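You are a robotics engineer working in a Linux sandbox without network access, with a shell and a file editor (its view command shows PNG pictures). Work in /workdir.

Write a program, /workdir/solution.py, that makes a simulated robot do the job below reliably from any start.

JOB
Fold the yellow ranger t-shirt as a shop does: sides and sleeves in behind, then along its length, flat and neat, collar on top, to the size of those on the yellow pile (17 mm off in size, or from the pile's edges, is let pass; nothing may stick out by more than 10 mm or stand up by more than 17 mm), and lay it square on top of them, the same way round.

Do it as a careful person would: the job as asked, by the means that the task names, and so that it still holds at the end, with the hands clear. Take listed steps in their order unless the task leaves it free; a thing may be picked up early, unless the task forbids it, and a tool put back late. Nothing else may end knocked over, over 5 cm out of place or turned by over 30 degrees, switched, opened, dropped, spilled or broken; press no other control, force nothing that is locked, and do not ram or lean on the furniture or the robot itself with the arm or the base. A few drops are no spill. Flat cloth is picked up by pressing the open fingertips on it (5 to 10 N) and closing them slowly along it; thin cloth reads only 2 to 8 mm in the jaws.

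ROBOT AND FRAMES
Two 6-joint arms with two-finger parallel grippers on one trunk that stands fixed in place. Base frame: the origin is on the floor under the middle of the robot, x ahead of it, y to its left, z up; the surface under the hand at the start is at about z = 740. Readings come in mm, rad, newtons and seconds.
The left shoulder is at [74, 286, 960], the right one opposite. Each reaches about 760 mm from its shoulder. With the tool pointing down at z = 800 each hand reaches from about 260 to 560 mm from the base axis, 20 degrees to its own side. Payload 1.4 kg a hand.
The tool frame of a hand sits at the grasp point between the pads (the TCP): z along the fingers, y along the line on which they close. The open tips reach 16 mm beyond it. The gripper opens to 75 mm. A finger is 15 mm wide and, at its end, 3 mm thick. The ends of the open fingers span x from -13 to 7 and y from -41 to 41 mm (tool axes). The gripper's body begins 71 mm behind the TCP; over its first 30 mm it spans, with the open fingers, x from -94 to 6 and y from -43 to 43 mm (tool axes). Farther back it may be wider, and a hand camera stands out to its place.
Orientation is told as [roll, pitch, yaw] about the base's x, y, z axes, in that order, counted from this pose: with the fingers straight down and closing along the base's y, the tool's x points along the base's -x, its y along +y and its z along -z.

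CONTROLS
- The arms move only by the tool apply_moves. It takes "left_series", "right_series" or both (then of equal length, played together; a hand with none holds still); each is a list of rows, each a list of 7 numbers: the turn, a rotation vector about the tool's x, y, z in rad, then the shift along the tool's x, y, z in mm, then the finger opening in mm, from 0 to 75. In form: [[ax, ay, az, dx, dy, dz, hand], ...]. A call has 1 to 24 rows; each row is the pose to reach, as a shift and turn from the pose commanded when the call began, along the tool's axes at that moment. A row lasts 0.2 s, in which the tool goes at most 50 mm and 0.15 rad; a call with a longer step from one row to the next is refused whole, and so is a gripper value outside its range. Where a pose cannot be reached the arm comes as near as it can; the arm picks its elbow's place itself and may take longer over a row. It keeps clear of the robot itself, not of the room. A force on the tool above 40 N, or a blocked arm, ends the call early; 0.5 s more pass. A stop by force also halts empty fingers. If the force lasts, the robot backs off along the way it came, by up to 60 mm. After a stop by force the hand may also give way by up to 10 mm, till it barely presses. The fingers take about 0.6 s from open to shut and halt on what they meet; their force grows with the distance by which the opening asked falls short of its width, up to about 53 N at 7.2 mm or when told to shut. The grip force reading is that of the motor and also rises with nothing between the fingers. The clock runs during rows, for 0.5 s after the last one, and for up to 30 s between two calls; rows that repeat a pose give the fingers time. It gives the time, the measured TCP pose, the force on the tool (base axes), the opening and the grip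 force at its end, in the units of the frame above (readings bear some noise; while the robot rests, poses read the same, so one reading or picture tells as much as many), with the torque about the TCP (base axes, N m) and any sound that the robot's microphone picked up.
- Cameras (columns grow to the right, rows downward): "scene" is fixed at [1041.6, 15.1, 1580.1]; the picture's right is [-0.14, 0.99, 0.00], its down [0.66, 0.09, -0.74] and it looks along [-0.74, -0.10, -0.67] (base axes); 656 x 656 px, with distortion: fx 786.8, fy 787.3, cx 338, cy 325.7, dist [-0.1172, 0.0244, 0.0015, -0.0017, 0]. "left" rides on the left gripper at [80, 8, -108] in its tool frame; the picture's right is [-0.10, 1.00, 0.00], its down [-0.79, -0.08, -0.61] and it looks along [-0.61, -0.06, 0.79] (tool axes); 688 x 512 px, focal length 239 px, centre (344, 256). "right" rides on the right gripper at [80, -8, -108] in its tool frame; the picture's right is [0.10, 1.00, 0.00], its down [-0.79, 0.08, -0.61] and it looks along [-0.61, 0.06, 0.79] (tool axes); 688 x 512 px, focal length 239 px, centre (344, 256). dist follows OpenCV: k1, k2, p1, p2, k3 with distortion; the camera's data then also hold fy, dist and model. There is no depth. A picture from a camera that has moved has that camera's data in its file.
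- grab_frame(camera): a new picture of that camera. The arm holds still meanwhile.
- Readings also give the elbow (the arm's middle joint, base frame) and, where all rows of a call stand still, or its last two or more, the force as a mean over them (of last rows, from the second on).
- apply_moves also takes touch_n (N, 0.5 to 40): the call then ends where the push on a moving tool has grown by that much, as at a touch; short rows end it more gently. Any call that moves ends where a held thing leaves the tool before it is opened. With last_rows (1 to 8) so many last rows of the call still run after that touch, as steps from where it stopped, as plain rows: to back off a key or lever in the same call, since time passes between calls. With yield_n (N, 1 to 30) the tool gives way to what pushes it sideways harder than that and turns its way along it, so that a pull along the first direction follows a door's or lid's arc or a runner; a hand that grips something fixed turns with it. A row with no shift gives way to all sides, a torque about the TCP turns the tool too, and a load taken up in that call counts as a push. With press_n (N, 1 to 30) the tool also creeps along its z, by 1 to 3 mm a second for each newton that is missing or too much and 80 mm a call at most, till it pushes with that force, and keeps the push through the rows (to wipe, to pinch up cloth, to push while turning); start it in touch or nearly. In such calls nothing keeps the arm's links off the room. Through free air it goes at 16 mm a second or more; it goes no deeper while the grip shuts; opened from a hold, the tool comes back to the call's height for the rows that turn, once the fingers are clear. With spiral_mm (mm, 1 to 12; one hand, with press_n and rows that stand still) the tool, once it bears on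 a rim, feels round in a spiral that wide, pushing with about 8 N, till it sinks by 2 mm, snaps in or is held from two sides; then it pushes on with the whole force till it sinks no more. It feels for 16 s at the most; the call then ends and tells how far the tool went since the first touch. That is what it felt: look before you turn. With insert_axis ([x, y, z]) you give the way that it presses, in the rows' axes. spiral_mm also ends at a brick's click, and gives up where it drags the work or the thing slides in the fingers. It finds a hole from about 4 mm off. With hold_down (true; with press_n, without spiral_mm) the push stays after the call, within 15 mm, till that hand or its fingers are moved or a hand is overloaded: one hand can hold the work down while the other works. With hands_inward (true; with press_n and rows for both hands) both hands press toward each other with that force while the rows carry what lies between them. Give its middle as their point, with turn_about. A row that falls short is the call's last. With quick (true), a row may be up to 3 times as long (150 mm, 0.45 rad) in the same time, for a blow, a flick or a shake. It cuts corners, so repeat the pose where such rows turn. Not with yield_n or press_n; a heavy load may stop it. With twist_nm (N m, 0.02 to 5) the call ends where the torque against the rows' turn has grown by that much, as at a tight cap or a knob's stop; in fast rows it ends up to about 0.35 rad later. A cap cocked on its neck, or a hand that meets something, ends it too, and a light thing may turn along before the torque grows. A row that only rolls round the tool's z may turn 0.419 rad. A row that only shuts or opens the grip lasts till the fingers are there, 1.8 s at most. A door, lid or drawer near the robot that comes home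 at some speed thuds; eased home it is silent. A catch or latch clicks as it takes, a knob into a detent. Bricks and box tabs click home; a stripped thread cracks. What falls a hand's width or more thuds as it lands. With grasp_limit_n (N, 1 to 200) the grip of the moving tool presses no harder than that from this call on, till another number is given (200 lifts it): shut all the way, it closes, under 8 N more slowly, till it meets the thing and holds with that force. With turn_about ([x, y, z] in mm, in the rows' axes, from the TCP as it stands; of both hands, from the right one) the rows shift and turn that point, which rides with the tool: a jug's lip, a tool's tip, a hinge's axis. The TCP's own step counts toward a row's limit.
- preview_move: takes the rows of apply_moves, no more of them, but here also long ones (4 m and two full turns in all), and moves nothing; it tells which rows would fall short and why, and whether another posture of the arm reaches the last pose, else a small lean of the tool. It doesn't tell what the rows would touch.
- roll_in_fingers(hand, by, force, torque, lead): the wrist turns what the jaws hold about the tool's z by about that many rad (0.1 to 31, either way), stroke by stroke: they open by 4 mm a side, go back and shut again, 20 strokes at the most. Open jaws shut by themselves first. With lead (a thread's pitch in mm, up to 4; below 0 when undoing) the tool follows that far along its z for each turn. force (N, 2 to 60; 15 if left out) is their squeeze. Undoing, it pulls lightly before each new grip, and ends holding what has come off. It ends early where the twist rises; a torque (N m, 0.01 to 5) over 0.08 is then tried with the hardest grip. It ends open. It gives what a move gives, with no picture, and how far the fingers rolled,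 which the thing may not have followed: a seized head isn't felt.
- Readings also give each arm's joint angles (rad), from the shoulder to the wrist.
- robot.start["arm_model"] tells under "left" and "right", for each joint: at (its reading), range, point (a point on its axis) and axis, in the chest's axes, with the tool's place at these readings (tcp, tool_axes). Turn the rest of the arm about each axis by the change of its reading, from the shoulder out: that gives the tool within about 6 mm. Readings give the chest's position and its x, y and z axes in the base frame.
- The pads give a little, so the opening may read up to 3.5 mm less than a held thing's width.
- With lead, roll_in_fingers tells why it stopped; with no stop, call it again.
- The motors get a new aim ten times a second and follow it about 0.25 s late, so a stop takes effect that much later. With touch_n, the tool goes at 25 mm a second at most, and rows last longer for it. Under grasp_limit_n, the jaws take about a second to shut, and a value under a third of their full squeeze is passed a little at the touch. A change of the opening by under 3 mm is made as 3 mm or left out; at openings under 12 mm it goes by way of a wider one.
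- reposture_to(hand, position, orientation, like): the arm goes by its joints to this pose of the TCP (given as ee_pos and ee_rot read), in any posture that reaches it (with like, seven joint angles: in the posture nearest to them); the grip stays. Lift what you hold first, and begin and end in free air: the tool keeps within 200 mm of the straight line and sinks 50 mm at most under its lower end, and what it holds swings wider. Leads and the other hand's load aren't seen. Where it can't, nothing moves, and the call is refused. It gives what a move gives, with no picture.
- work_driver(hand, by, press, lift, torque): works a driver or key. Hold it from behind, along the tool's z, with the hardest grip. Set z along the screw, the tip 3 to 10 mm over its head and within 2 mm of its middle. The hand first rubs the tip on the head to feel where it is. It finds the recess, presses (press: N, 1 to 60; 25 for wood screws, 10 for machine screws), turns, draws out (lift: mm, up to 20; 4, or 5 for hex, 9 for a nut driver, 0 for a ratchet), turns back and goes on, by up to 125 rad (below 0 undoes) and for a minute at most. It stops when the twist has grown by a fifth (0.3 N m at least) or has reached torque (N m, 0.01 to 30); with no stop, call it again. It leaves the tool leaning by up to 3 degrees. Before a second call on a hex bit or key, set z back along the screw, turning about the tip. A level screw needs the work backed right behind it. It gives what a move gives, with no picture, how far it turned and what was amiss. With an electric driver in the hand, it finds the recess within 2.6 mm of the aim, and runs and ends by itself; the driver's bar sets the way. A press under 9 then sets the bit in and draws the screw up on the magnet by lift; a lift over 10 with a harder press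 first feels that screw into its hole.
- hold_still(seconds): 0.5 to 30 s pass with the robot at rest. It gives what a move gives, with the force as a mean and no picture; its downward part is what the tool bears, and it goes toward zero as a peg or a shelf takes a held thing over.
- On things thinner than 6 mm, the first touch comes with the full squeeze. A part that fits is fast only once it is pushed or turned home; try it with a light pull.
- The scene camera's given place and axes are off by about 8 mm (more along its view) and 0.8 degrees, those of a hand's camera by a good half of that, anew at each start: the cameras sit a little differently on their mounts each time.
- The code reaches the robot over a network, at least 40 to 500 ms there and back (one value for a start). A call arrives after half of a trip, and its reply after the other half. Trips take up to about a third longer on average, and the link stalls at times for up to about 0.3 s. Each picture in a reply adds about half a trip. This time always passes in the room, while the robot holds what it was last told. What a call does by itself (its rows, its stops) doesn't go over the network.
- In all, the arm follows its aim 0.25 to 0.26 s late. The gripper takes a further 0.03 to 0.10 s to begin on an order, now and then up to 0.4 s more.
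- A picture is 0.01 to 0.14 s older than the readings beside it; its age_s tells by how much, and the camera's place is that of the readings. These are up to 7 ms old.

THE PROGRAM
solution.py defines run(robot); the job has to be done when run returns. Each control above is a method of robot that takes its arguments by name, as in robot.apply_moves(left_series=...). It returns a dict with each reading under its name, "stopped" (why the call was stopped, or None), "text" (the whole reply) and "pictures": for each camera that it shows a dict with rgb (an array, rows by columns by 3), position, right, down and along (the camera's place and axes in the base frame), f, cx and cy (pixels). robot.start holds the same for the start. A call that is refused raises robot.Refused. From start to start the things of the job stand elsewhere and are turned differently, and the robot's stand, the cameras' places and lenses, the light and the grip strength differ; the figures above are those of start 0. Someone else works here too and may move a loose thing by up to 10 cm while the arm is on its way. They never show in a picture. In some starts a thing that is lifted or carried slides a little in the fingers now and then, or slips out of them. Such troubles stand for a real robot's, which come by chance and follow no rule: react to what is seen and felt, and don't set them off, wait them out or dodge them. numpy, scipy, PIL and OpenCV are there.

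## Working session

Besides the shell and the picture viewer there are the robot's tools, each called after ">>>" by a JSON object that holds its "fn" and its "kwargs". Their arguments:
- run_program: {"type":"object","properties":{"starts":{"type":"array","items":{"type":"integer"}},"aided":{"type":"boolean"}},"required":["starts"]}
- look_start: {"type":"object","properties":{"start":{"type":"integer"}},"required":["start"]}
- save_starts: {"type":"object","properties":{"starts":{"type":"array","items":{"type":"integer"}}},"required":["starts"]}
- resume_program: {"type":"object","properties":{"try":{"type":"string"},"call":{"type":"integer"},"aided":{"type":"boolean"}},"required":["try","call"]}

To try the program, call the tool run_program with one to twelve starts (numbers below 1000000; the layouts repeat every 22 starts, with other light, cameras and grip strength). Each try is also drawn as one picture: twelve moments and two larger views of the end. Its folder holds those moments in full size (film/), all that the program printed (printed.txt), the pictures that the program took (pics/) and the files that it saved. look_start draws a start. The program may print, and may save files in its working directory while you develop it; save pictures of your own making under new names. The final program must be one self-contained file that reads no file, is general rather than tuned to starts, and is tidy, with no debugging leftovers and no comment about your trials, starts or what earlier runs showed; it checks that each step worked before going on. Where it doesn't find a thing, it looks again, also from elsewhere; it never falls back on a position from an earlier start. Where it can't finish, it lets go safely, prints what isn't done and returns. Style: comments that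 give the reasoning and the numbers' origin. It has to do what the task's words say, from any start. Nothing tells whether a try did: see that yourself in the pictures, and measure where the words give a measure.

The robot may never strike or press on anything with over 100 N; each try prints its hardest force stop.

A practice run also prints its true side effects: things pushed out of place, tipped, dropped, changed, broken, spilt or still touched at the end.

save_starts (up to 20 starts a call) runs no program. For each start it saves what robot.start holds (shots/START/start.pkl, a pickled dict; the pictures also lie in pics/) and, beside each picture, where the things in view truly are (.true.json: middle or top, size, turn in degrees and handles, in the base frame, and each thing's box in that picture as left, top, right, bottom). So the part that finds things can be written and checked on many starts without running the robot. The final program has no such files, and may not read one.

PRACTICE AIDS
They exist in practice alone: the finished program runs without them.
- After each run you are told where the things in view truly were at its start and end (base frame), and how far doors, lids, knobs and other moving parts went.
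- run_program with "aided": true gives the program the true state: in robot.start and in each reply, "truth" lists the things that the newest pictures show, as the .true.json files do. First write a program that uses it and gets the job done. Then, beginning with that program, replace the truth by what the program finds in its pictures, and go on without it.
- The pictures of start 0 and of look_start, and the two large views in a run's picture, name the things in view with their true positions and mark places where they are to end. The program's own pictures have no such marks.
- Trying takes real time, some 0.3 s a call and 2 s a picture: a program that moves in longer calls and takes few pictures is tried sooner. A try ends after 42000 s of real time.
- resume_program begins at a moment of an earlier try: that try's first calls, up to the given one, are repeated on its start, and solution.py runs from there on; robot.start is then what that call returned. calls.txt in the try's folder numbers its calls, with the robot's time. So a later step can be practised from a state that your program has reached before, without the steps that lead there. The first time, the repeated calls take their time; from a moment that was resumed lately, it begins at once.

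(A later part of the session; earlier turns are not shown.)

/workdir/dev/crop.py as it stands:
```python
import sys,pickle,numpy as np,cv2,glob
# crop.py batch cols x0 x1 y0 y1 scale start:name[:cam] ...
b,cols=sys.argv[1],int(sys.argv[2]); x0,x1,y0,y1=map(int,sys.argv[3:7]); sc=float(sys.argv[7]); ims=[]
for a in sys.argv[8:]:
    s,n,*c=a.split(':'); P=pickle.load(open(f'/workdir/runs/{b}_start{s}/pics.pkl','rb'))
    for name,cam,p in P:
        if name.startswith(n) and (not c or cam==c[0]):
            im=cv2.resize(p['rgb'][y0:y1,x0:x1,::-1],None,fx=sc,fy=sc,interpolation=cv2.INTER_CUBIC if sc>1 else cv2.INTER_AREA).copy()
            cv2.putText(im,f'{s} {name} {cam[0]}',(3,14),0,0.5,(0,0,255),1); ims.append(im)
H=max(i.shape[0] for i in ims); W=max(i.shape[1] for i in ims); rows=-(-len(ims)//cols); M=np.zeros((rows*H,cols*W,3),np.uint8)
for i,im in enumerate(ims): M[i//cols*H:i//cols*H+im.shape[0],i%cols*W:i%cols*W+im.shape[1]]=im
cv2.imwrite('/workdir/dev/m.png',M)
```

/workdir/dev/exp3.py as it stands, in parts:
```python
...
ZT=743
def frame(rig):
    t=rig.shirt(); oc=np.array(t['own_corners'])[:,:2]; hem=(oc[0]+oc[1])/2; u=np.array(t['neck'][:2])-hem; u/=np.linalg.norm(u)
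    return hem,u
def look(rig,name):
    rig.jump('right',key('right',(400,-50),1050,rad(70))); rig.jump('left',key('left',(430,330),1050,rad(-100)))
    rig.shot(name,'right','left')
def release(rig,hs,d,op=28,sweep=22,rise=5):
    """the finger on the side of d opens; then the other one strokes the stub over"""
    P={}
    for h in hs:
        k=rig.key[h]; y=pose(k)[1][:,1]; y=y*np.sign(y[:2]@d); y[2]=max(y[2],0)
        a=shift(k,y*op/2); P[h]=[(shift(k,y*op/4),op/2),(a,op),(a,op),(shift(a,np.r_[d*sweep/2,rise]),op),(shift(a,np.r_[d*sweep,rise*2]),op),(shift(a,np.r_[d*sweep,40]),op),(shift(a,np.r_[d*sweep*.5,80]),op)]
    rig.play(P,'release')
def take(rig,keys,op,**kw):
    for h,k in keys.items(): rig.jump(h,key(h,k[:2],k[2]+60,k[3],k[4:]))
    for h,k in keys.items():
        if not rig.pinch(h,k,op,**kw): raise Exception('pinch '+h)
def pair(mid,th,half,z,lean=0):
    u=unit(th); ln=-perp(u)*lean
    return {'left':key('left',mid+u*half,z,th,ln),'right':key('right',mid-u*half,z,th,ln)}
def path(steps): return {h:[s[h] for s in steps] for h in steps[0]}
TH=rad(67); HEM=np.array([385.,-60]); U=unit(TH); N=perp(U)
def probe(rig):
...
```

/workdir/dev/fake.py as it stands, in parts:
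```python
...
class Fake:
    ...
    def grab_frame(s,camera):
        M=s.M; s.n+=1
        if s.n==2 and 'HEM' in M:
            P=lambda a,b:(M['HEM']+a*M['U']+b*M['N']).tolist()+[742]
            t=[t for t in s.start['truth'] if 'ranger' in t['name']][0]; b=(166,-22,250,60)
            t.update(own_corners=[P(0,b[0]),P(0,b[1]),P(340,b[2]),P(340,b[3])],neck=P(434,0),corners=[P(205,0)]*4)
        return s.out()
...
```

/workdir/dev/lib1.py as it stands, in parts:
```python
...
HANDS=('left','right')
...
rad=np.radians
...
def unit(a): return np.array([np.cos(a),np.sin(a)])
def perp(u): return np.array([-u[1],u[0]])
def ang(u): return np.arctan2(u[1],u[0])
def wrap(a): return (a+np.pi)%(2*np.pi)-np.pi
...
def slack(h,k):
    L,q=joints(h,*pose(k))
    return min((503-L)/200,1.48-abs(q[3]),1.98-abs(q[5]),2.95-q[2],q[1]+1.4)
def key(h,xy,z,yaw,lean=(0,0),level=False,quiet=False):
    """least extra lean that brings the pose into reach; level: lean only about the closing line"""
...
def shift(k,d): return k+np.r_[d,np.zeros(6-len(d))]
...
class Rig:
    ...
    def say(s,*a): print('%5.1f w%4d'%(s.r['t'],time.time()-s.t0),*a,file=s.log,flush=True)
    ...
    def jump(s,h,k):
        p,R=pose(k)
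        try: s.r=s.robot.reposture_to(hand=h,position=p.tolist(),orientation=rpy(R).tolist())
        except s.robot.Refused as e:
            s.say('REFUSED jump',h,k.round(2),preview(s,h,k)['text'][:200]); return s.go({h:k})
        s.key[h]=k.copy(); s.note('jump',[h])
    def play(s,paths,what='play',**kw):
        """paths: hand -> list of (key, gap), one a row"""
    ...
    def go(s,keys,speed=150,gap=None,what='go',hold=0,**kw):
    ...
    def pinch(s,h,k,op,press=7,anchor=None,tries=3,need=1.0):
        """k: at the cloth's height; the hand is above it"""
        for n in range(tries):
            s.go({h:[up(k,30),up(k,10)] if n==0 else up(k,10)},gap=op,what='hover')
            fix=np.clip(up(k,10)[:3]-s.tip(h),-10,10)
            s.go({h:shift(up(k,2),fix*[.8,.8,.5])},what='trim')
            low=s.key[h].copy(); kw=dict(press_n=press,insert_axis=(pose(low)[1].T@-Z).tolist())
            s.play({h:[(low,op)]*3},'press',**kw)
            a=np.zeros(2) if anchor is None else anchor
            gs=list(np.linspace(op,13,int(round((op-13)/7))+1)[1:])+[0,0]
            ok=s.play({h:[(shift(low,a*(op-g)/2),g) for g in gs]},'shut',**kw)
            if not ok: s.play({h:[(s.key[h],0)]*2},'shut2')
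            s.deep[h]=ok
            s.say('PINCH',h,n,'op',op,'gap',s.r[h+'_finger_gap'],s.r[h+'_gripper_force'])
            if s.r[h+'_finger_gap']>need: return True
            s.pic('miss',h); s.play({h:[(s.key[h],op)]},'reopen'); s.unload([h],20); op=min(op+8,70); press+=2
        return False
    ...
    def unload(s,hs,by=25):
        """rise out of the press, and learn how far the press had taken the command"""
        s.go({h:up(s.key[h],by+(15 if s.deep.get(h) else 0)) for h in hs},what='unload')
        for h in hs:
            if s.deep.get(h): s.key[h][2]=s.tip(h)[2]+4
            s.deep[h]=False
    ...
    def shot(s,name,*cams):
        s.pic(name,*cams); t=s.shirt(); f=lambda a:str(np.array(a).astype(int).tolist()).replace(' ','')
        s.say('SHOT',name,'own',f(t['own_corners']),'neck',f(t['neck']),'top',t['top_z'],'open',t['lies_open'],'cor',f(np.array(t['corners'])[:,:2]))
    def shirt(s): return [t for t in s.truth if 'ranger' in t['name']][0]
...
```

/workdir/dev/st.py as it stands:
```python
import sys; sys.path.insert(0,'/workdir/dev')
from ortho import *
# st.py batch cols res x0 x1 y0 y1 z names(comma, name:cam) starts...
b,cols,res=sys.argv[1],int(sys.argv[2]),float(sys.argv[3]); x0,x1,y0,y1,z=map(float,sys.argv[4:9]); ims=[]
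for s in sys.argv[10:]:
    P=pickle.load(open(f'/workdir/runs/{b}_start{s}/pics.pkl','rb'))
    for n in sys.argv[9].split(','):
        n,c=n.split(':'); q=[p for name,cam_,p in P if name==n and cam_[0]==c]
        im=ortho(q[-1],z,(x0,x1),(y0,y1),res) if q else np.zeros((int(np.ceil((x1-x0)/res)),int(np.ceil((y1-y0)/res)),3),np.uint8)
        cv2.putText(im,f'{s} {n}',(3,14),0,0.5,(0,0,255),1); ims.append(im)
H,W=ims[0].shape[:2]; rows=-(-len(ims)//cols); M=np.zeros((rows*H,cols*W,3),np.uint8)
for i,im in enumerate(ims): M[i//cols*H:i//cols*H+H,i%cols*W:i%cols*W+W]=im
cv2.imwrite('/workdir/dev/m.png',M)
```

View /workdir/dev/m.png

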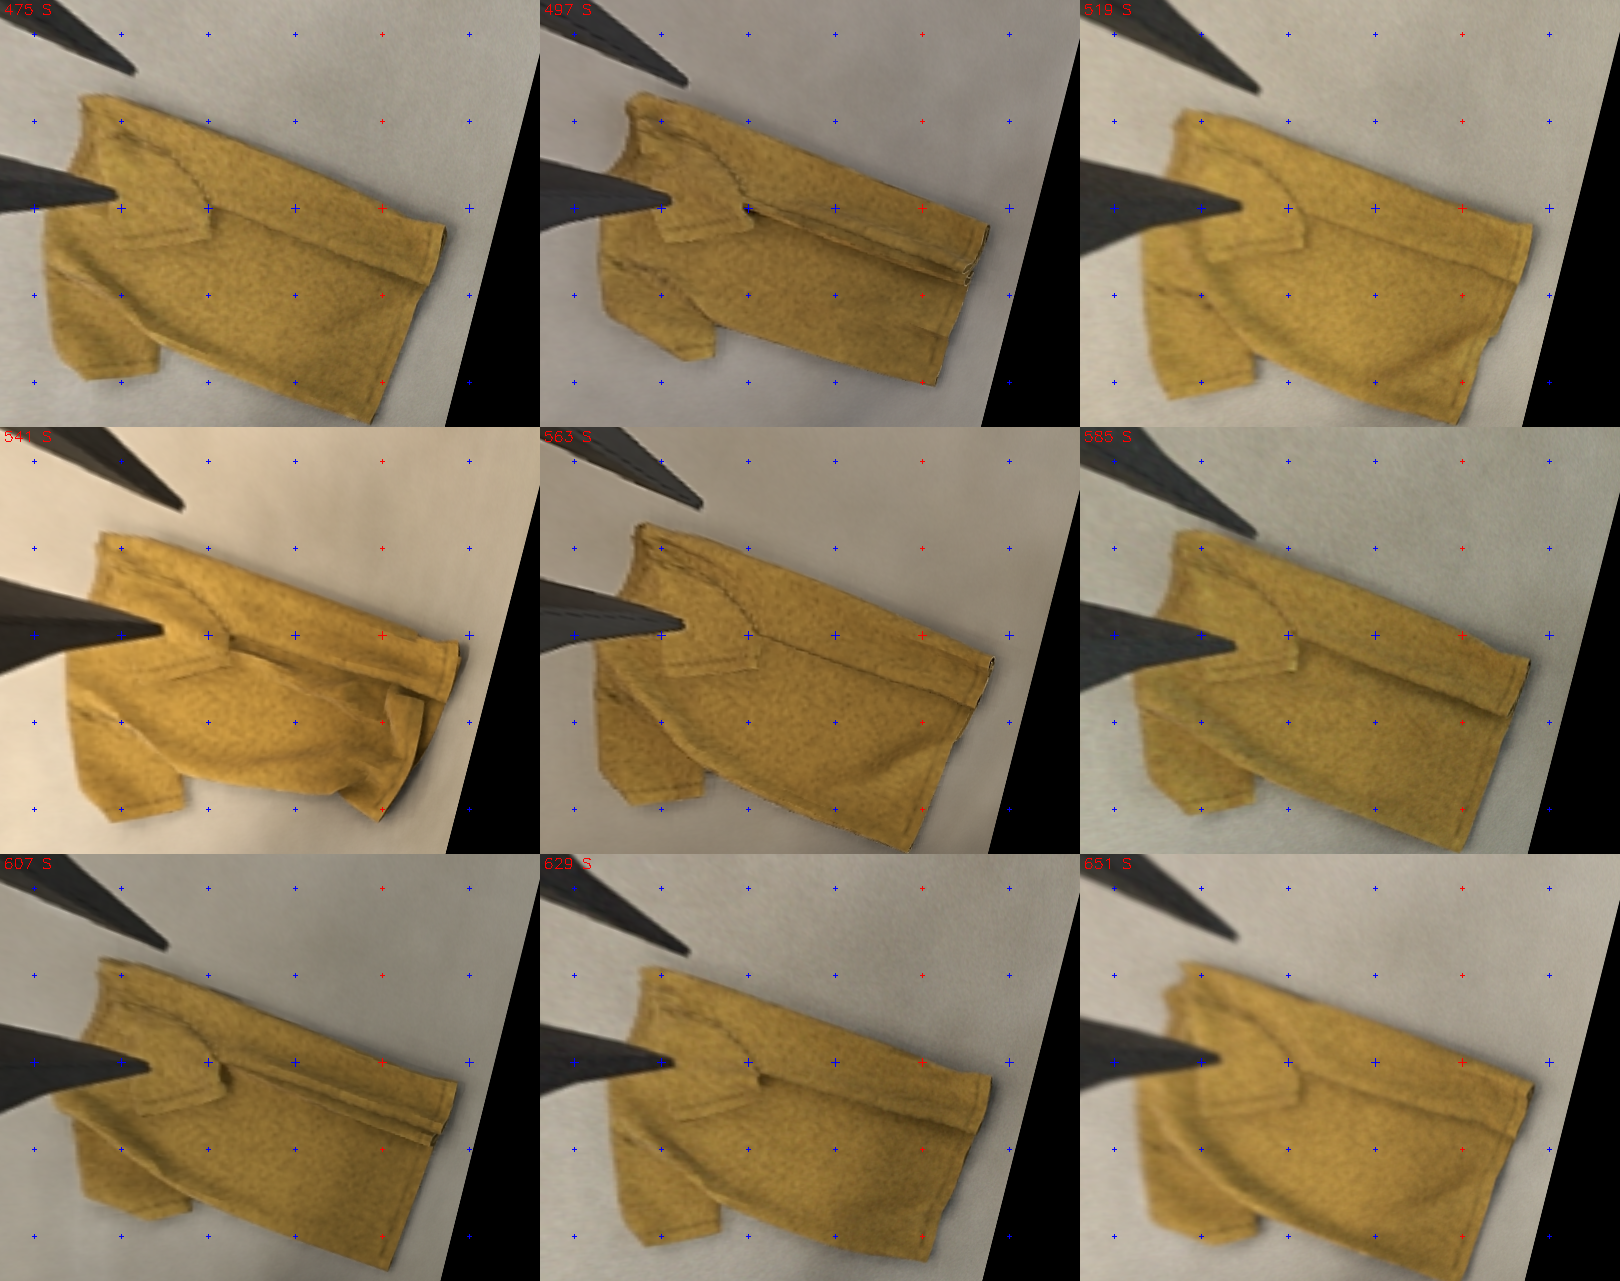

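```bash
cd /workdir; python3 dev/st.py 011 6 1.7 280 720 -160 400 750 B:r,H:r 475 497 519 541 563 585 607 629 651; cp dev/m.png dev/m2.png; python3 dev/crop.py 011 5 0 656 0 656 0.5 475:hang:scene 519:hang:scene 541:hang:scene 607:hang:scene 651:hang:scene
```

```text
(no output)
```

View /workdir/dev/m2.png

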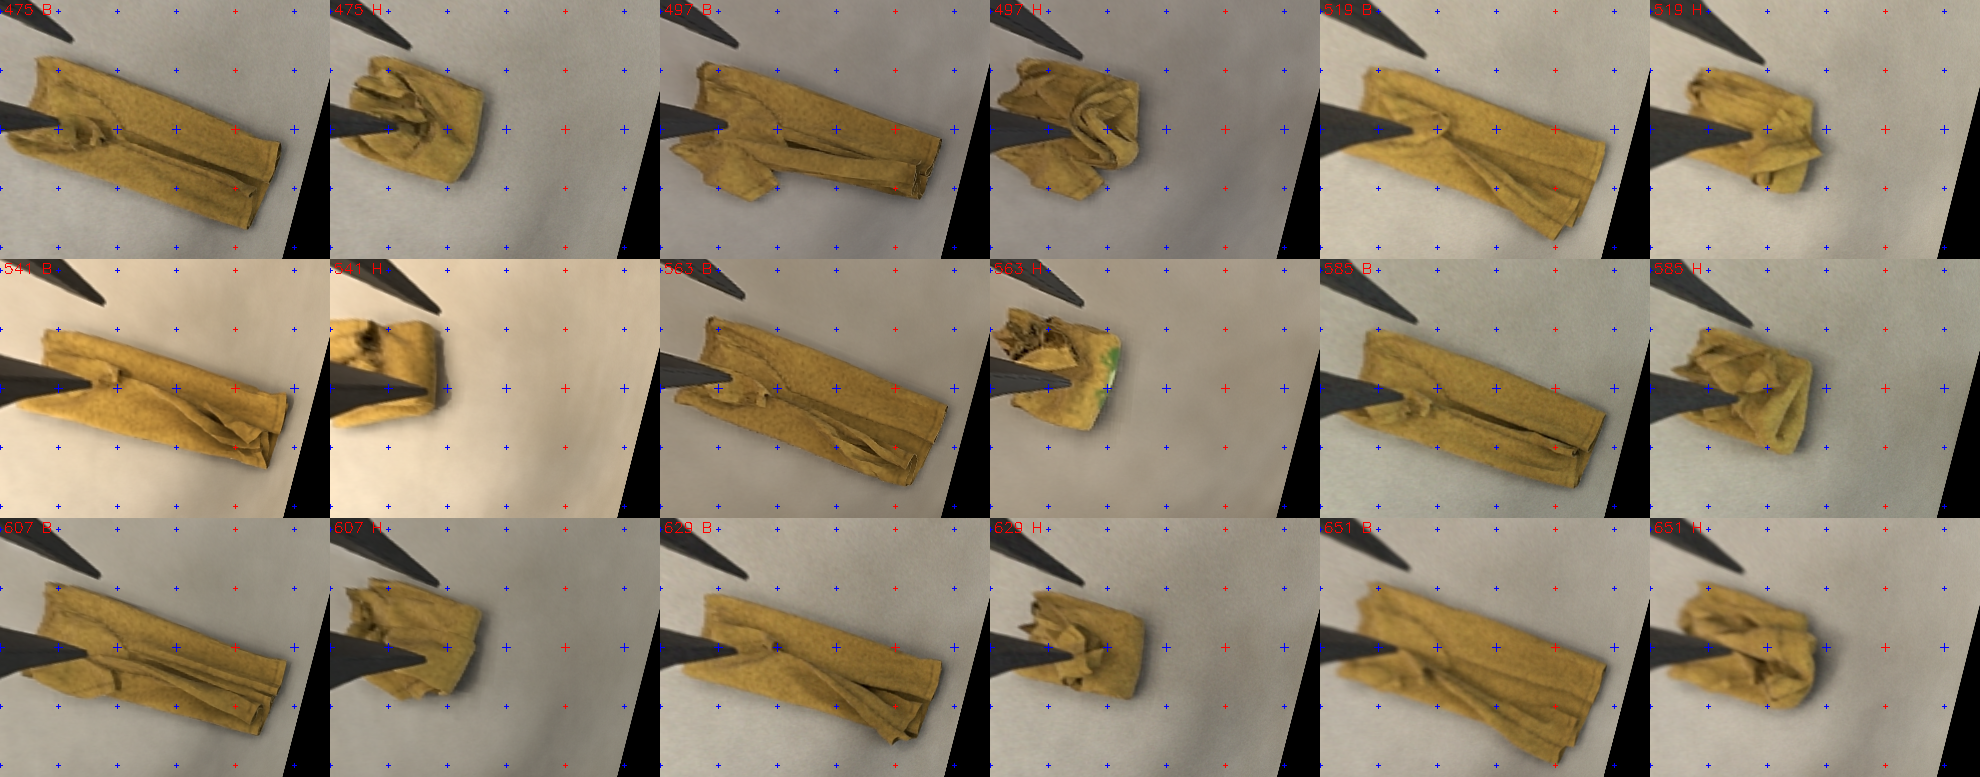

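View /workdir/dev/m.png

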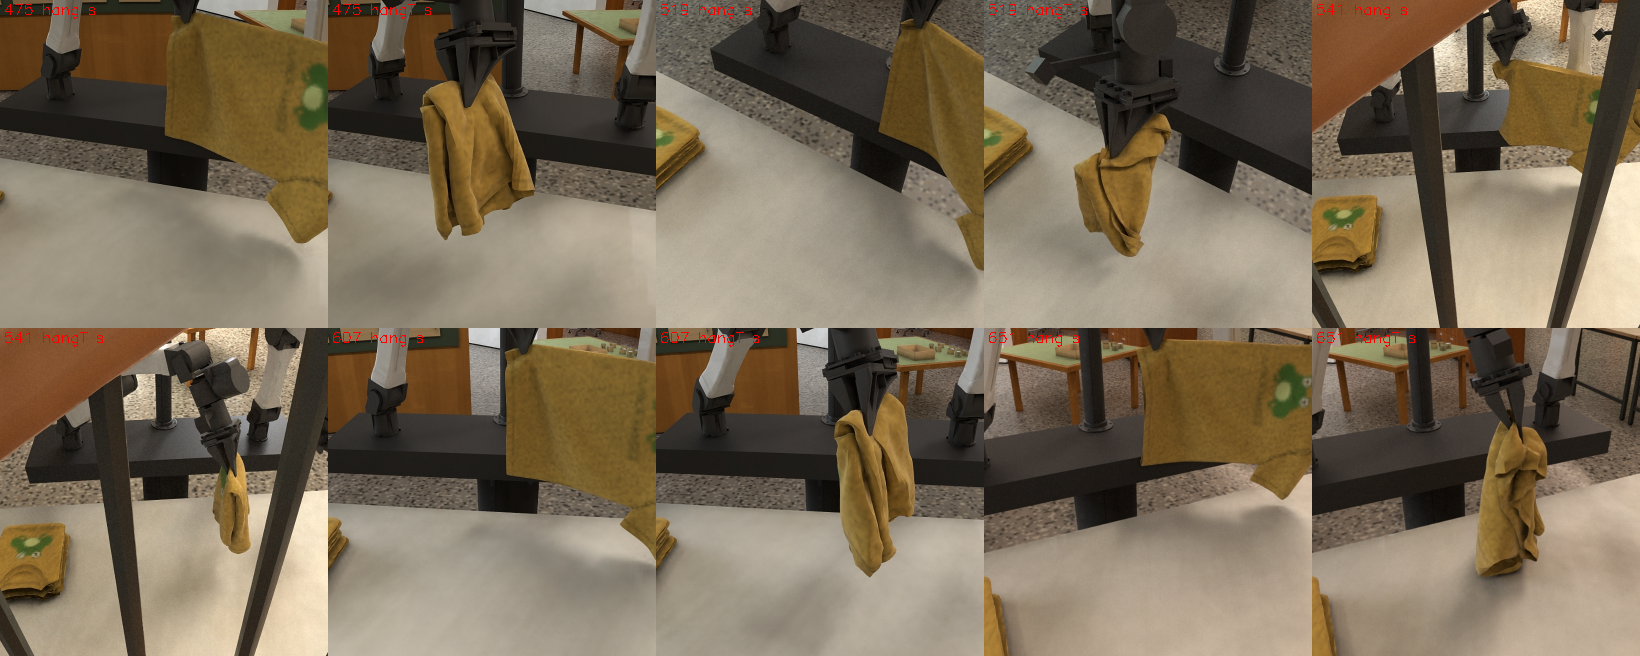

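```bash
cd /workdir; python3 dev/crop.py 011 4 100 588 20 400 0.85 475:half:right 475:held:left 475:hangT:left 475:end 607:half:right 607:hangT:left 607:end:right 541:hangT:left 541:end:right; grep -E "under|held|shut|down|force" runs/011_start475/log.txt | tail -6 | cut -c1-220
```

```text
 58.3 w1357 shut | l 362,272,742 e -7,2,-1 r -1,1,0 F -4,2,9 g 3.2 16N  
 79.4 w1639 shut | l 426,-51,745 e -3,-18,5 r 2,-1,0 F 1,-4,8 g 2.8 55N  
 98.9 w1842 down | r 500,137,765 e 5,0,19 r 1,1,0 F 0,0,0 g 49.4 0N stopped in row 1 (right hand): the force on the tool passed its limit  
100.5 w1884 SHOT under own [[549,307,765],[549,289,787],[484,293,758],[462,279,745]] neck [558,330,742] top 818.0 open 0.23 cor [[563,131],[614,320],[483,358],[415,170]]
104.2 w1958 shut | r 516,178,759 e 9,11,18 r 3,1,-1 F 4,4,1 g 8.4 50N  
104.2 w1986 SHOT held own [[551,302,766],[551,283,785],[485,293,759],[462,279,746]] neck [559,329,742] top 817.0 open 0.23 cor [[557,134],[615,319],[484,358],[421,167]]
```

View /workdir/dev/m.png

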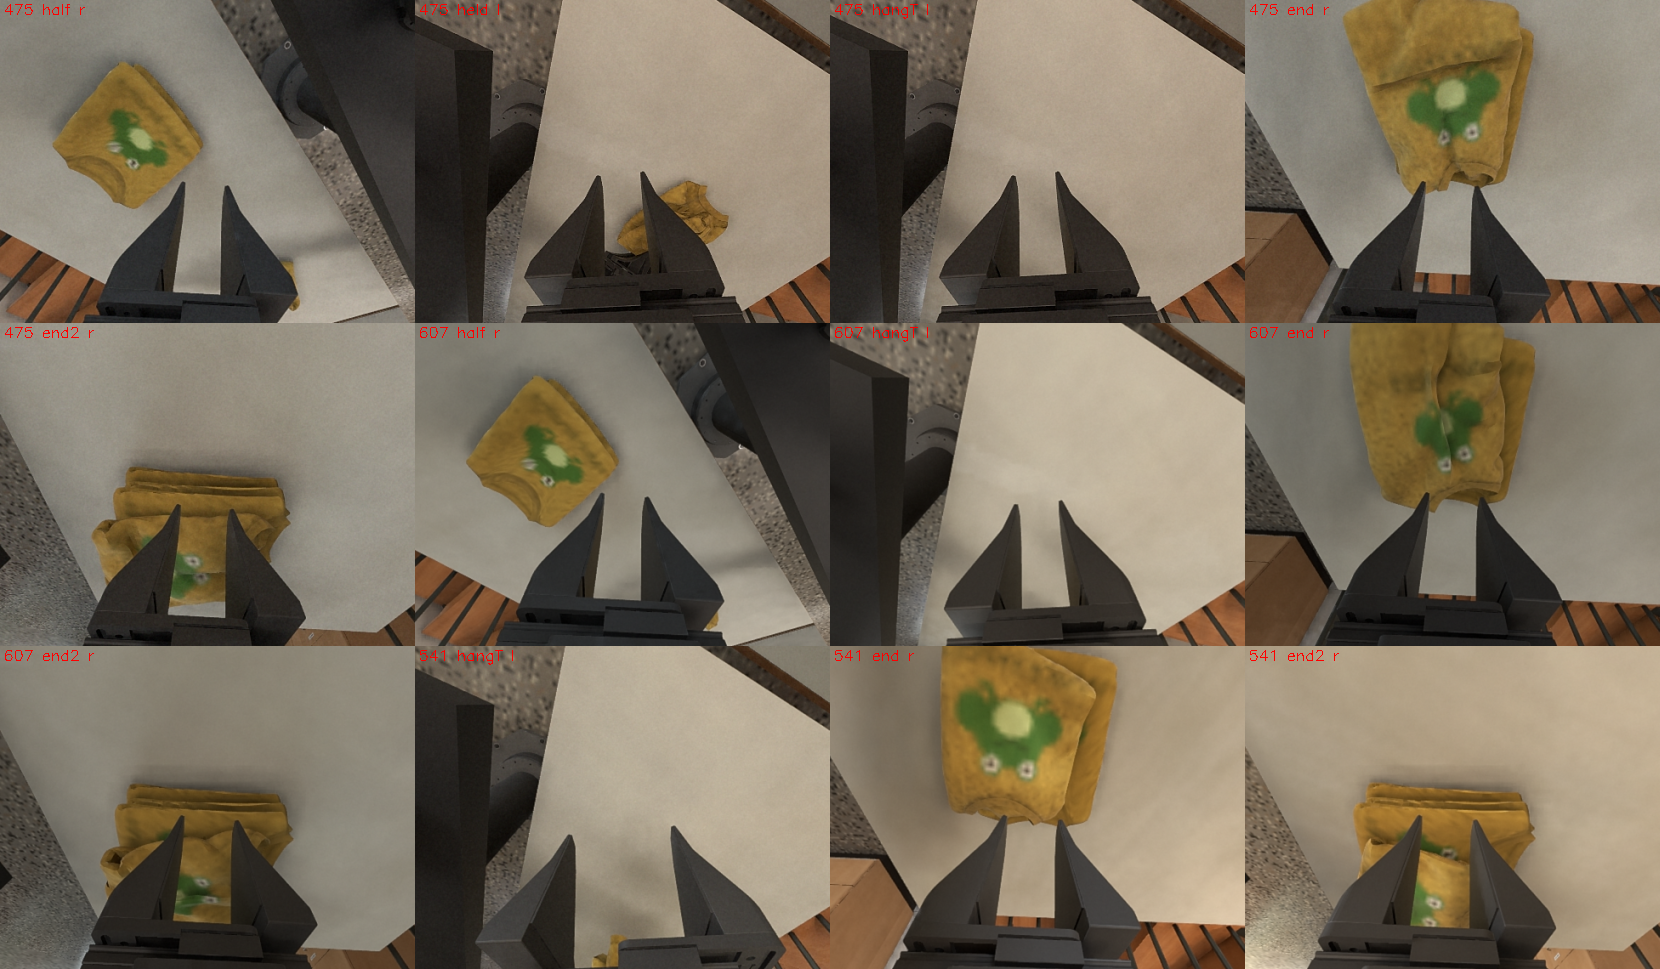

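```bash
cd /workdir; for s in 475 497 519 541 563 585 607 629 651; do echo $s $(grep SHOT runs/011_start$s/log.txt | awk '{for(i=1;i<=NF;i++) {if($i=="SHOT") n=$(i+1); if($i=="top" && (n=="S"||n=="B"||n=="H"||n=="end")) printf "%s:%s ", n,$(i+1)}}'); done
cat > dev/tab3.py <<'E'
import json,numpy as np
M={}; exec(open('/workdir/dev/lib1.py').read(),M); globals().update(M)
for n in range(22):
    T={}
    for k in (n,n+22):
      for c in('scene','left','right'):
        try:
            for t in json.load(open(f'/workdir/shots/{k}/pics/000_{c}.true.json'))['things']: T[str(t['centre'])]=t
        except FileNotFoundError: pass
    P=[t for t in T.values() if 'folded' in t['name']]
    if not P: continue
    p=max(P,key=lambda t:t['centre'][2]); pc=np.array(p['centre'][:2]); pth=rad(p['yaw']+90); pu=unit(pth)
    e=pc-pu*90; o=[]
    for dy in(-90,90):
        o.append(' '.join('%5.2f'%slack('right',np.r_[e,815,pth+rad(dy),pu*rad(l)]) for l in(0,20,40,60)))
    f=pc+pu*150; k=key('right',f,1000,pth-np.pi/2,quiet=True)
    print(n,e.round(),round(np.degrees(pth)),' | '.join(o),'far lean',round(np.degrees(np.hypot(*k[4:]))),round(slack('right',k),2))
E
python3 dev/tab3.py; grep -E "jump|hover|trim|press|shut|unload|go |release" runs/011_start651/log.txt | head -22 | cut -c1-200
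```

```text
475 S:766.0 B:798.0 H:818.0 end:847.0
497 S:771.0 B:772.0 H:809.0 end:850.0
519 S:761.0 B:775.0 H:807.0 end:853.0
541 S:767.0 B:774.0 H:807.0 end:856.0
563 S:763.0 B:782.0 H:805.0 end:850.0
585 S:764.0 B:786.0 H:797.0 end:859.0
607 S:768.0 B:788.0 H:811.0 end:853.0
629 S:762.0 B:779.0 H:805.0 end:857.0
651 S:764.0 B:779.0 H:803.0 end:853.0
0 [ 276. -543.] -30  0.69  0.63  0.31  0.08 |  0.22  0.19  0.13 -0.12 far lean 30 0.04
1 [ 284. -531.] 29  0.66  0.74  0.73  0.57 | -0.86 -1.07 -1.00 -0.66 far lean 14 0.04
2 [ 265. -450.] -25  0.67  0.33  0.01 -0.23 |  0.39  0.24 -0.11 -1.60 far lean 16 0.02
3 [ 356. -335.] 18  0.73  0.57  0.28  0.08 |  0.12  0.06  0.02 -0.20 far lean 24 0.03
4 [ 208. -409.] -2  0.45  0.24  0.09  0.09 |  0.03 -0.16 -0.52 -0.96 far lean 8 0.05
5 [ 244. -531.] 15  0.70  0.84  0.82  0.82 | -0.68 -0.91 -1.16 -0.82 far lean 14 0.06
6 [ 297. -407.] -23  0.59  0.30 -0.04 -0.48 |  0.55  0.29 -0.06 -0.66 far lean 16 0.01
7 [ 324. -465.] -12  0.71  0.59  0.28  0.06 |  0.19  0.15  0.08 -0.17 far lean 26 0.01
8 [ 262. -478.] 5  0.75  0.61  0.45  0.39 | -0.27 -0.45 -0.63 -0.81 far lean 14 0.01
10 [ 305. -450.] -15  0.75  0.47  0.16 -0.07 |  0.27  0.24 -0.01 -0.35 far lean 22 0.02
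11 [ 288. -328.] -11  0.53  0.18 -0.16 -2.05 |  0.55  0.21 -0.11 -1.09 far lean 12 0.04
12 [ 351. -359.] -5  0.66  0.46  0.11 -0.14 |  0.44  0.41  0.04 -0.22 far lean 24 0.02
13 [ 360. -383.] -1  0.72  0.56  0.23 -0.01 |  0.29  0.27  0.08 -0.18 far lean 26 0.0
14 [ 310. -295.] 6  0.63  0.29 -0.05 -0.35 |  0.50  0.25 -0.11 -1.42 far lean 16 0.04
15 [ 304. -647.] 19  0.22  0.30  0.33  0.29 | -0.85 -1.00 -1.16 -0.94 far lean 32 0.03
16 [ 311. -410.] -6  0.76  0.43  0.13 -0.09 |  0.26  0.22 -0.05 -0.59 far lean 20 0.03
17 [ 332. -500.] 13  0.64  0.91  0.74  0.63 | -0.36 -0.49 -0.60 -0.63 far lean 26 0.01
18 [ 255. -419.] 11  0.64  0.43  0.28  0.25 | -0.17 -0.37 -0.62 -0.98 far lean 10 0.01
19 [ 424. -443.] -32  0.34  0.33  0.33  0.14 |  0.53  0.73  0.50  0.25 far lean 40 0.02
20 [ 406. -532.] -13  0.37  0.76  0.70  0.45 |  0.15  0.12  0.12  0.19 far lean 48 0.04
21 [ 273. -321.] -9  0.47  0.14 -0.19 -1.78 |  0.49  0.16 -0.15 -2.56 far lean 10 0.02
  1.3 w   1 jump | l 352,331,955 e 2,1,5 r -1,-1,0 F 1,-1,2 g 75.1 0N  
  2.5 w   2 jump | r 287,69,806 e -3,0,3 r 0,0,-1 F -5,-7,1 g 75.1 0N  
  3.9 w   4 jump | l 624,135,808 e 0,0,5 r 0,0,0 F -12,5,0 g 75.1 0N  
  4.9 w   4 hover | r 290,74,761 e 0,5,8 r -1,-1,-1 F 0,0,3 g 47.9 0N  
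  5.7 w  18 trim | r 290,71,748 e 0,6,7 r -1,0,0 F 2,1,2 g 47.9 0N  
  6.9 w  47 press | r 290,72,744 e 0,6,3 r -1,-1,0 F -1,-2,4 g 47.9 0N  
 14.7 w 308 shut | r 291,74,743 e 1,9,2 r -2,-1,0 F -1,-2,11 g 3.7 15N  
 15.7 w 343 hover | l 628,133,763 e 4,-2,10 r 1,-1,0 F 1,1,2 g 47.9 0N  
 16.5 w 369 trim | l 627,134,749 e 6,-3,9 r 1,-1,0 F 6,-2,1 g 47.9 0N  
 17.8 w 413 press | l 629,134,747 e 9,-3,7 r 1,-1,0 F -4,2,5 g 47.9 0N  
 21.4 w 546 shut | l 636,130,746 e 16,-6,6 r 2,-3,-1 F -4,1,9 g 3.4 55N  
 22.6 w 597 unload | l 631,132,748 e 11,-4,-32 r 1,-2,0 F -5,2,2 g 3.4 55N | r 288,69,746 e -2,3,-35 r -1,0,0 F 2,2,-2 g 3.4 16N  
 26.8 w 727 go | l 328,378,1088 e 3,0,-7 r 0,0,1 F 1,-2,1 g 3.4 55N | r 193,69,1092 e 1,3,-3 r 0,1,1 F -1,-3,-5 g 3.7 15N  
 31.0 w 849 go | l 593,263,751 e -6,1,4 r 0,0,0 F -6,2,3 g 3.4 56N | r 469,-47,756 e 3,4,9 r 0,-1,0 F -10,-7,0 g 3.7 16N  
 33.0 w 903 release | l 614,259,780 e 2,3,-49 r 1,0,0 F -5,0,1 g 27.9 0N | r 475,-56,779 e -4,1,-48 r -1,1,0 F 3,3,-2 g 27.9 0N  ["left hand out of reach, approached as far as the arm can: row 6 (row 
 34.3 w 905 jump | r 403,-48,1057 e 3,2,7 r 0,-2,0 F 4,3,4 g 27.9 0N  
 36.1 w 906 jump | l 436,331,1054 e 6,1,4 r -1,0,-1 F 4,1,4 g 27.9 0N  
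 37.6 w 910 jump | r 283,19,805 e 3,1,2 r 0,0,0 F 1,3,2 g 27.9 0N  
 39.4 w 912 jump | l 362,280,808 e 2,0,5 r 0,-1,1 F 1,0,2 g 27.9 0N  
 40.9 w 914 hover | r 283,19,758 e 3,2,5 r 1,-1,0 F 0,0,2 g 36.0 0N  
 41.7 w 922 trim | r 280,18,748 e 3,1,5 r 1,-1,0 F 0,1,2 g 36.0 0N  
 42.9 w 950 press | r 281,18,743 e 3,2,0 r 1,-1,0 F 0,0,4 g 36.0 0N  
```

```bash
cd /workdir; python3 - <<'E'
s=open('/workdir/dev/lib1.py').read()
s=s.replace("ok=s.play({h:[(shift(low,a*(op-g)/2),g) for g in gs]},'shut',**kw)","ok=s.play({h:[(shift(low,a*(op-g)/2+unit(low[3])*0.7*(i%2==0)),g) for i,g in enumerate(gs)]},'shut',**kw)")
s=s.replace("by+(15 if s.deep.get(h) else 0)","by+(30 if s.deep.get(h) else 0)")
open('/workdir/dev/lib1.py','w').write(s)
e=open('/workdir/dev/exp3.py').read()
head=e[:e.index('TH=rad(67)')]
open('/workdir/dev/exp4.py','w').write(head.replace('//22-20','//22-30')+'''TH=rad(80); U=unit(TH); N=perp(U); HEM=np.array([365.,70])-215*U
def pick(*a): return a[V%len(a)]
def main(rig,robot):
    hem,u=frame(rig); v=perp(u); th=ang(u)
    P=lambda a,b:hem+a*u+b*v
    a0,a1=(40,380); op=46
    rig.jump('left',key('left',(350,330),950,0))
    keys={'right':key('right',P(a0,95),ZT,th,level=True),'left':key('left',P(a1,95),ZT,th,level=True)}
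    half=(a1-a0)/2; am=(a0+a1)/2; mid=P(am,95)
    take(rig,keys,op); rig.unload(HANDS,15)
    D=pick(380,330,410); H=pick(345,300,345,320); end=HEM+U*am+N*(95-op/2); hang=end-N*D
    rig.go(path([pair(mid-v*10,th,half,ZT+50),pair(mid-v*50,th+(TH-th)*.15,half,ZT+180),pair((mid+hang)/2-v*25,th+(TH-th)*.55,half,ZT+290),pair(hang,TH,half,ZT+H)]),speed=170)
    rig.shot('hang','scene')
    rig.go(path([pair(hang+(end-N*15-hang)*s,TH,half,ZT+(H-10)*(1-s)+10) for s in (.1,.25,.5,.75,1)]+[pair(end,TH,half,ZT+3)]),speed=150)
    release(rig,HANDS,N,sweep=pick(0,22)); look(rig,'U1')
    # second side
    t=rig.shirt(); oc=np.array(t['own_corners'])[:,:2]; c=oc[np.argmin(oc[:2]@N)]; tipc=oc[2+np.argmin(oc[2:]@N)]
    d=np.array(t['neck'][:2])-c; th=ang(d)-np.arctan2(166,434); u=unit(th); v=perp(u); hem=c+v*166
    rig.say('frame',hem.round(),np.degrees(th).round(1),'sleeve',((tipc-hem)@u).round(),((tipc-hem)@v).round())
    if abs(wrap(th-TH))>0.4 or np.linalg.norm(hem-HEM)>90: raise Exception('U1 failed')
    keys={'right':key('right',P(a0,-95),ZT,th,level=True),'left':key('left',P(a1,-95),ZT,th,level=True)}
    take(rig,keys,op,anchor=v); rig.unload(HANDS,10)
    inn=pick(75,95,50,75,110); R=190-op/2; K=lambda b,z:pair(P(am,b),th,half,ZT+z)
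    arc=[K(95-R*np.cos(t),(R-12)*np.sin(t)+4) for t in np.linspace(.35,np.arccos((95-inn)/R),6)]
    rig.go(path(arc),speed=150); rig.shot('hang2','scene')
    e=-95+op/2-pick(0,0,6); top=(R-12); p=pick(1,1,1.3,1.3)
    rig.go(path([K(inn+(e-inn)*s,top*(1-s)**p+4) for s in (.2,.4,.6,.8,1)]),speed=110)
    release(rig,HANDS,-v,sweep=pick(0,22)); look(rig,'U2')
    # half fold and transfer
    pile=max([t for t in robot.start['truth']+rig.truth if 'folded' in t['name']],key=lambda t:t['centre'][2],default={'centre':[450,-385,792],'yaw':-91}); pc=np.array(pile['centre'][:2]); pth=rad(pile['yaw']+90); pu=unit(pth)
    t=rig.shirt(); cor=np.array(t['corners'])[:,:2]; b=np.sort((cor-hem)@v); hem=hem+v*b.mean()+u*((np.array(t['neck'][:2])-hem)@u-434); rig.say('strip',b.round())
    rig.jump('left',key('left',(400,420),900,rad(-110)))
    op=pick(50,62,74); yaw=th-np.pi/2; c=P(208,0)
    take(rig,{'right':key('right',c,ZT+3,yaw,level=True)},op); rig.shot('held','right','left'); rig.unload(['right'],10)
    rig.go({'right':[key('right',c,ZT+120,yaw)]},speed=pick(120,60)); rig.shot('mid','left')
    rig.go({'right':[key('right',c,ZT+290,yaw)]},speed=pick(120,60)); rig.shot('hangT','left','scene')
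    yaw2=pth-np.pi/2; over=pick(150,110,190,150); b=pc+pu*over
    rig.go({'right':[key('right',c+(b-c)*s,ZT+300,yaw+(yaw2-yaw)*s) for s in (.2,.4,.6,.8,1)]}); rig.shot('over','right','scene')
    lam=rad(pick(45,25)); end=pc-pu*(116-op/2); H=pick(215,215,130,215,130) if over>120 else 215
    rig.go({'right':[key('right',b+(end+pu*15-b)*s,802+H*(1-s)+24*s,yaw2,pu*lam*s) for s in (0.02,.25,.5,.75,1)]+[key('right',end,802+12,yaw2,pu*lam)]},speed=120)
    rig.shot('down','right')
    k=rig.key['right']; c=np.r_[pu*np.cos(lam),np.sin(lam)]*.3
    rig.play({'right':[(shift(k,c*6),16),(shift(k,c*12),30),(shift(k,c*12),30),(shift(k,c*12+np.r_[-pu*20,2]),30),(shift(k,c*12+np.r_[-pu*45,8]),30),(shift(k,c*12+np.r_[-pu*55,45]),30),(shift(k,c*12+np.r_[-pu*55,90]),75)]},'open')
    rig.jump('right',key('right',pc+pu*10,1020,pth)); rig.shot('end','right')
    rig.jump('right',key('right',pc+perp(pu)*130,870,pth-np.pi/2)); rig.shot('end2','right')
''')
f=open('/workdir/dev/fake.py').read()
f=f.replace("if s.n==2 and 'HEM' in M","if s.n==2 and 'HEM' in M").replace("b=(166,-22,250,60)","b=(-166,22,-250,-60)").replace("corners=[P(205,0)]*4","corners=[P(205,0)]*4")
open('/workdir/dev/fake.py','w').write(f)
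E
cat dev/lib1.py dev/exp4.py > solution.py; python3 dev/fake.py 673 695 717 739 761 2>&1 | tail -20;  grep -E "go " /tmp/dry_start717/log.txt | head -5
```

```text
-- 673
UNREACHABLE left [400.   420.   900.    -1.92   0.     0.  ] -0.16
t 84 []
-- 695
UNREACHABLE left [400.   420.   900.    -1.92   0.     0.  ] -0.16
t 86 []
-- 717
UNREACHABLE left [400.   420.   900.    -1.92   0.     0.  ] -0.16
t 86 []
-- 739
UNREACHABLE left [400.   420.   900.    -1.92   0.     0.  ] -0.16
t 86 []
-- 761
UNREACHABLE left [400.   420.   900.    -1.92   0.     0.  ] -0.16
t 85 []
 21.9 w   0 go | l 727,174,1084 e 0,0,-4 r 0,0,0 F 0,0,0 g 3.0 0N | r 667,-161,1084 e 0,0,-4 r 0,0,0 F 0,-1,0 g 3.0 0N  
 26.3 w   0 go | l 323,245,742 e 0,0,-4 r 0,0,0 F 0,0,0 g 3.0 0N | r 264,-90,742 e 0,0,-4 r 0,0,0 F 0,-1,0 g 3.0 0N  
 49.3 w   0 go | l 344,241,892 e 0,0,-4 r 0,0,0 F 0,0,0 g 3.0 0N | r 285,-94,892 e 0,0,-4 r 0,0,0 F 0,-1,0 g 3.0 0N  
 51.9 w   0 go | l 470,219,743 e 0,0,-4 r 0,0,0 F 0,0,0 g 3.0 0N | r 411,-116,743 e 0,0,-4 r 0,0,0 F 0,-1,0 g 3.0 0N  
 69.3 w   0 go | r 364,63,859 e 0,0,-4 r 0,0,0 F 0,-1,0 g 3.0 0N  
```

```bash
cd /workdir; sed -i "s/key('left',(400,420),900,rad(-110))/key('left',(330,420),950,rad(-60))/; s/rig.shot('mid','left')/rig.shot('mid','scene')/; s/rig.shot('hangT','left','scene')/rig.shot('hangT','scene','right')/" dev/exp4.py; cat dev/lib1.py dev/exp4.py > solution.py; python3 dev/fake.py 673
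```

```text
-- 673
t 84 []
```

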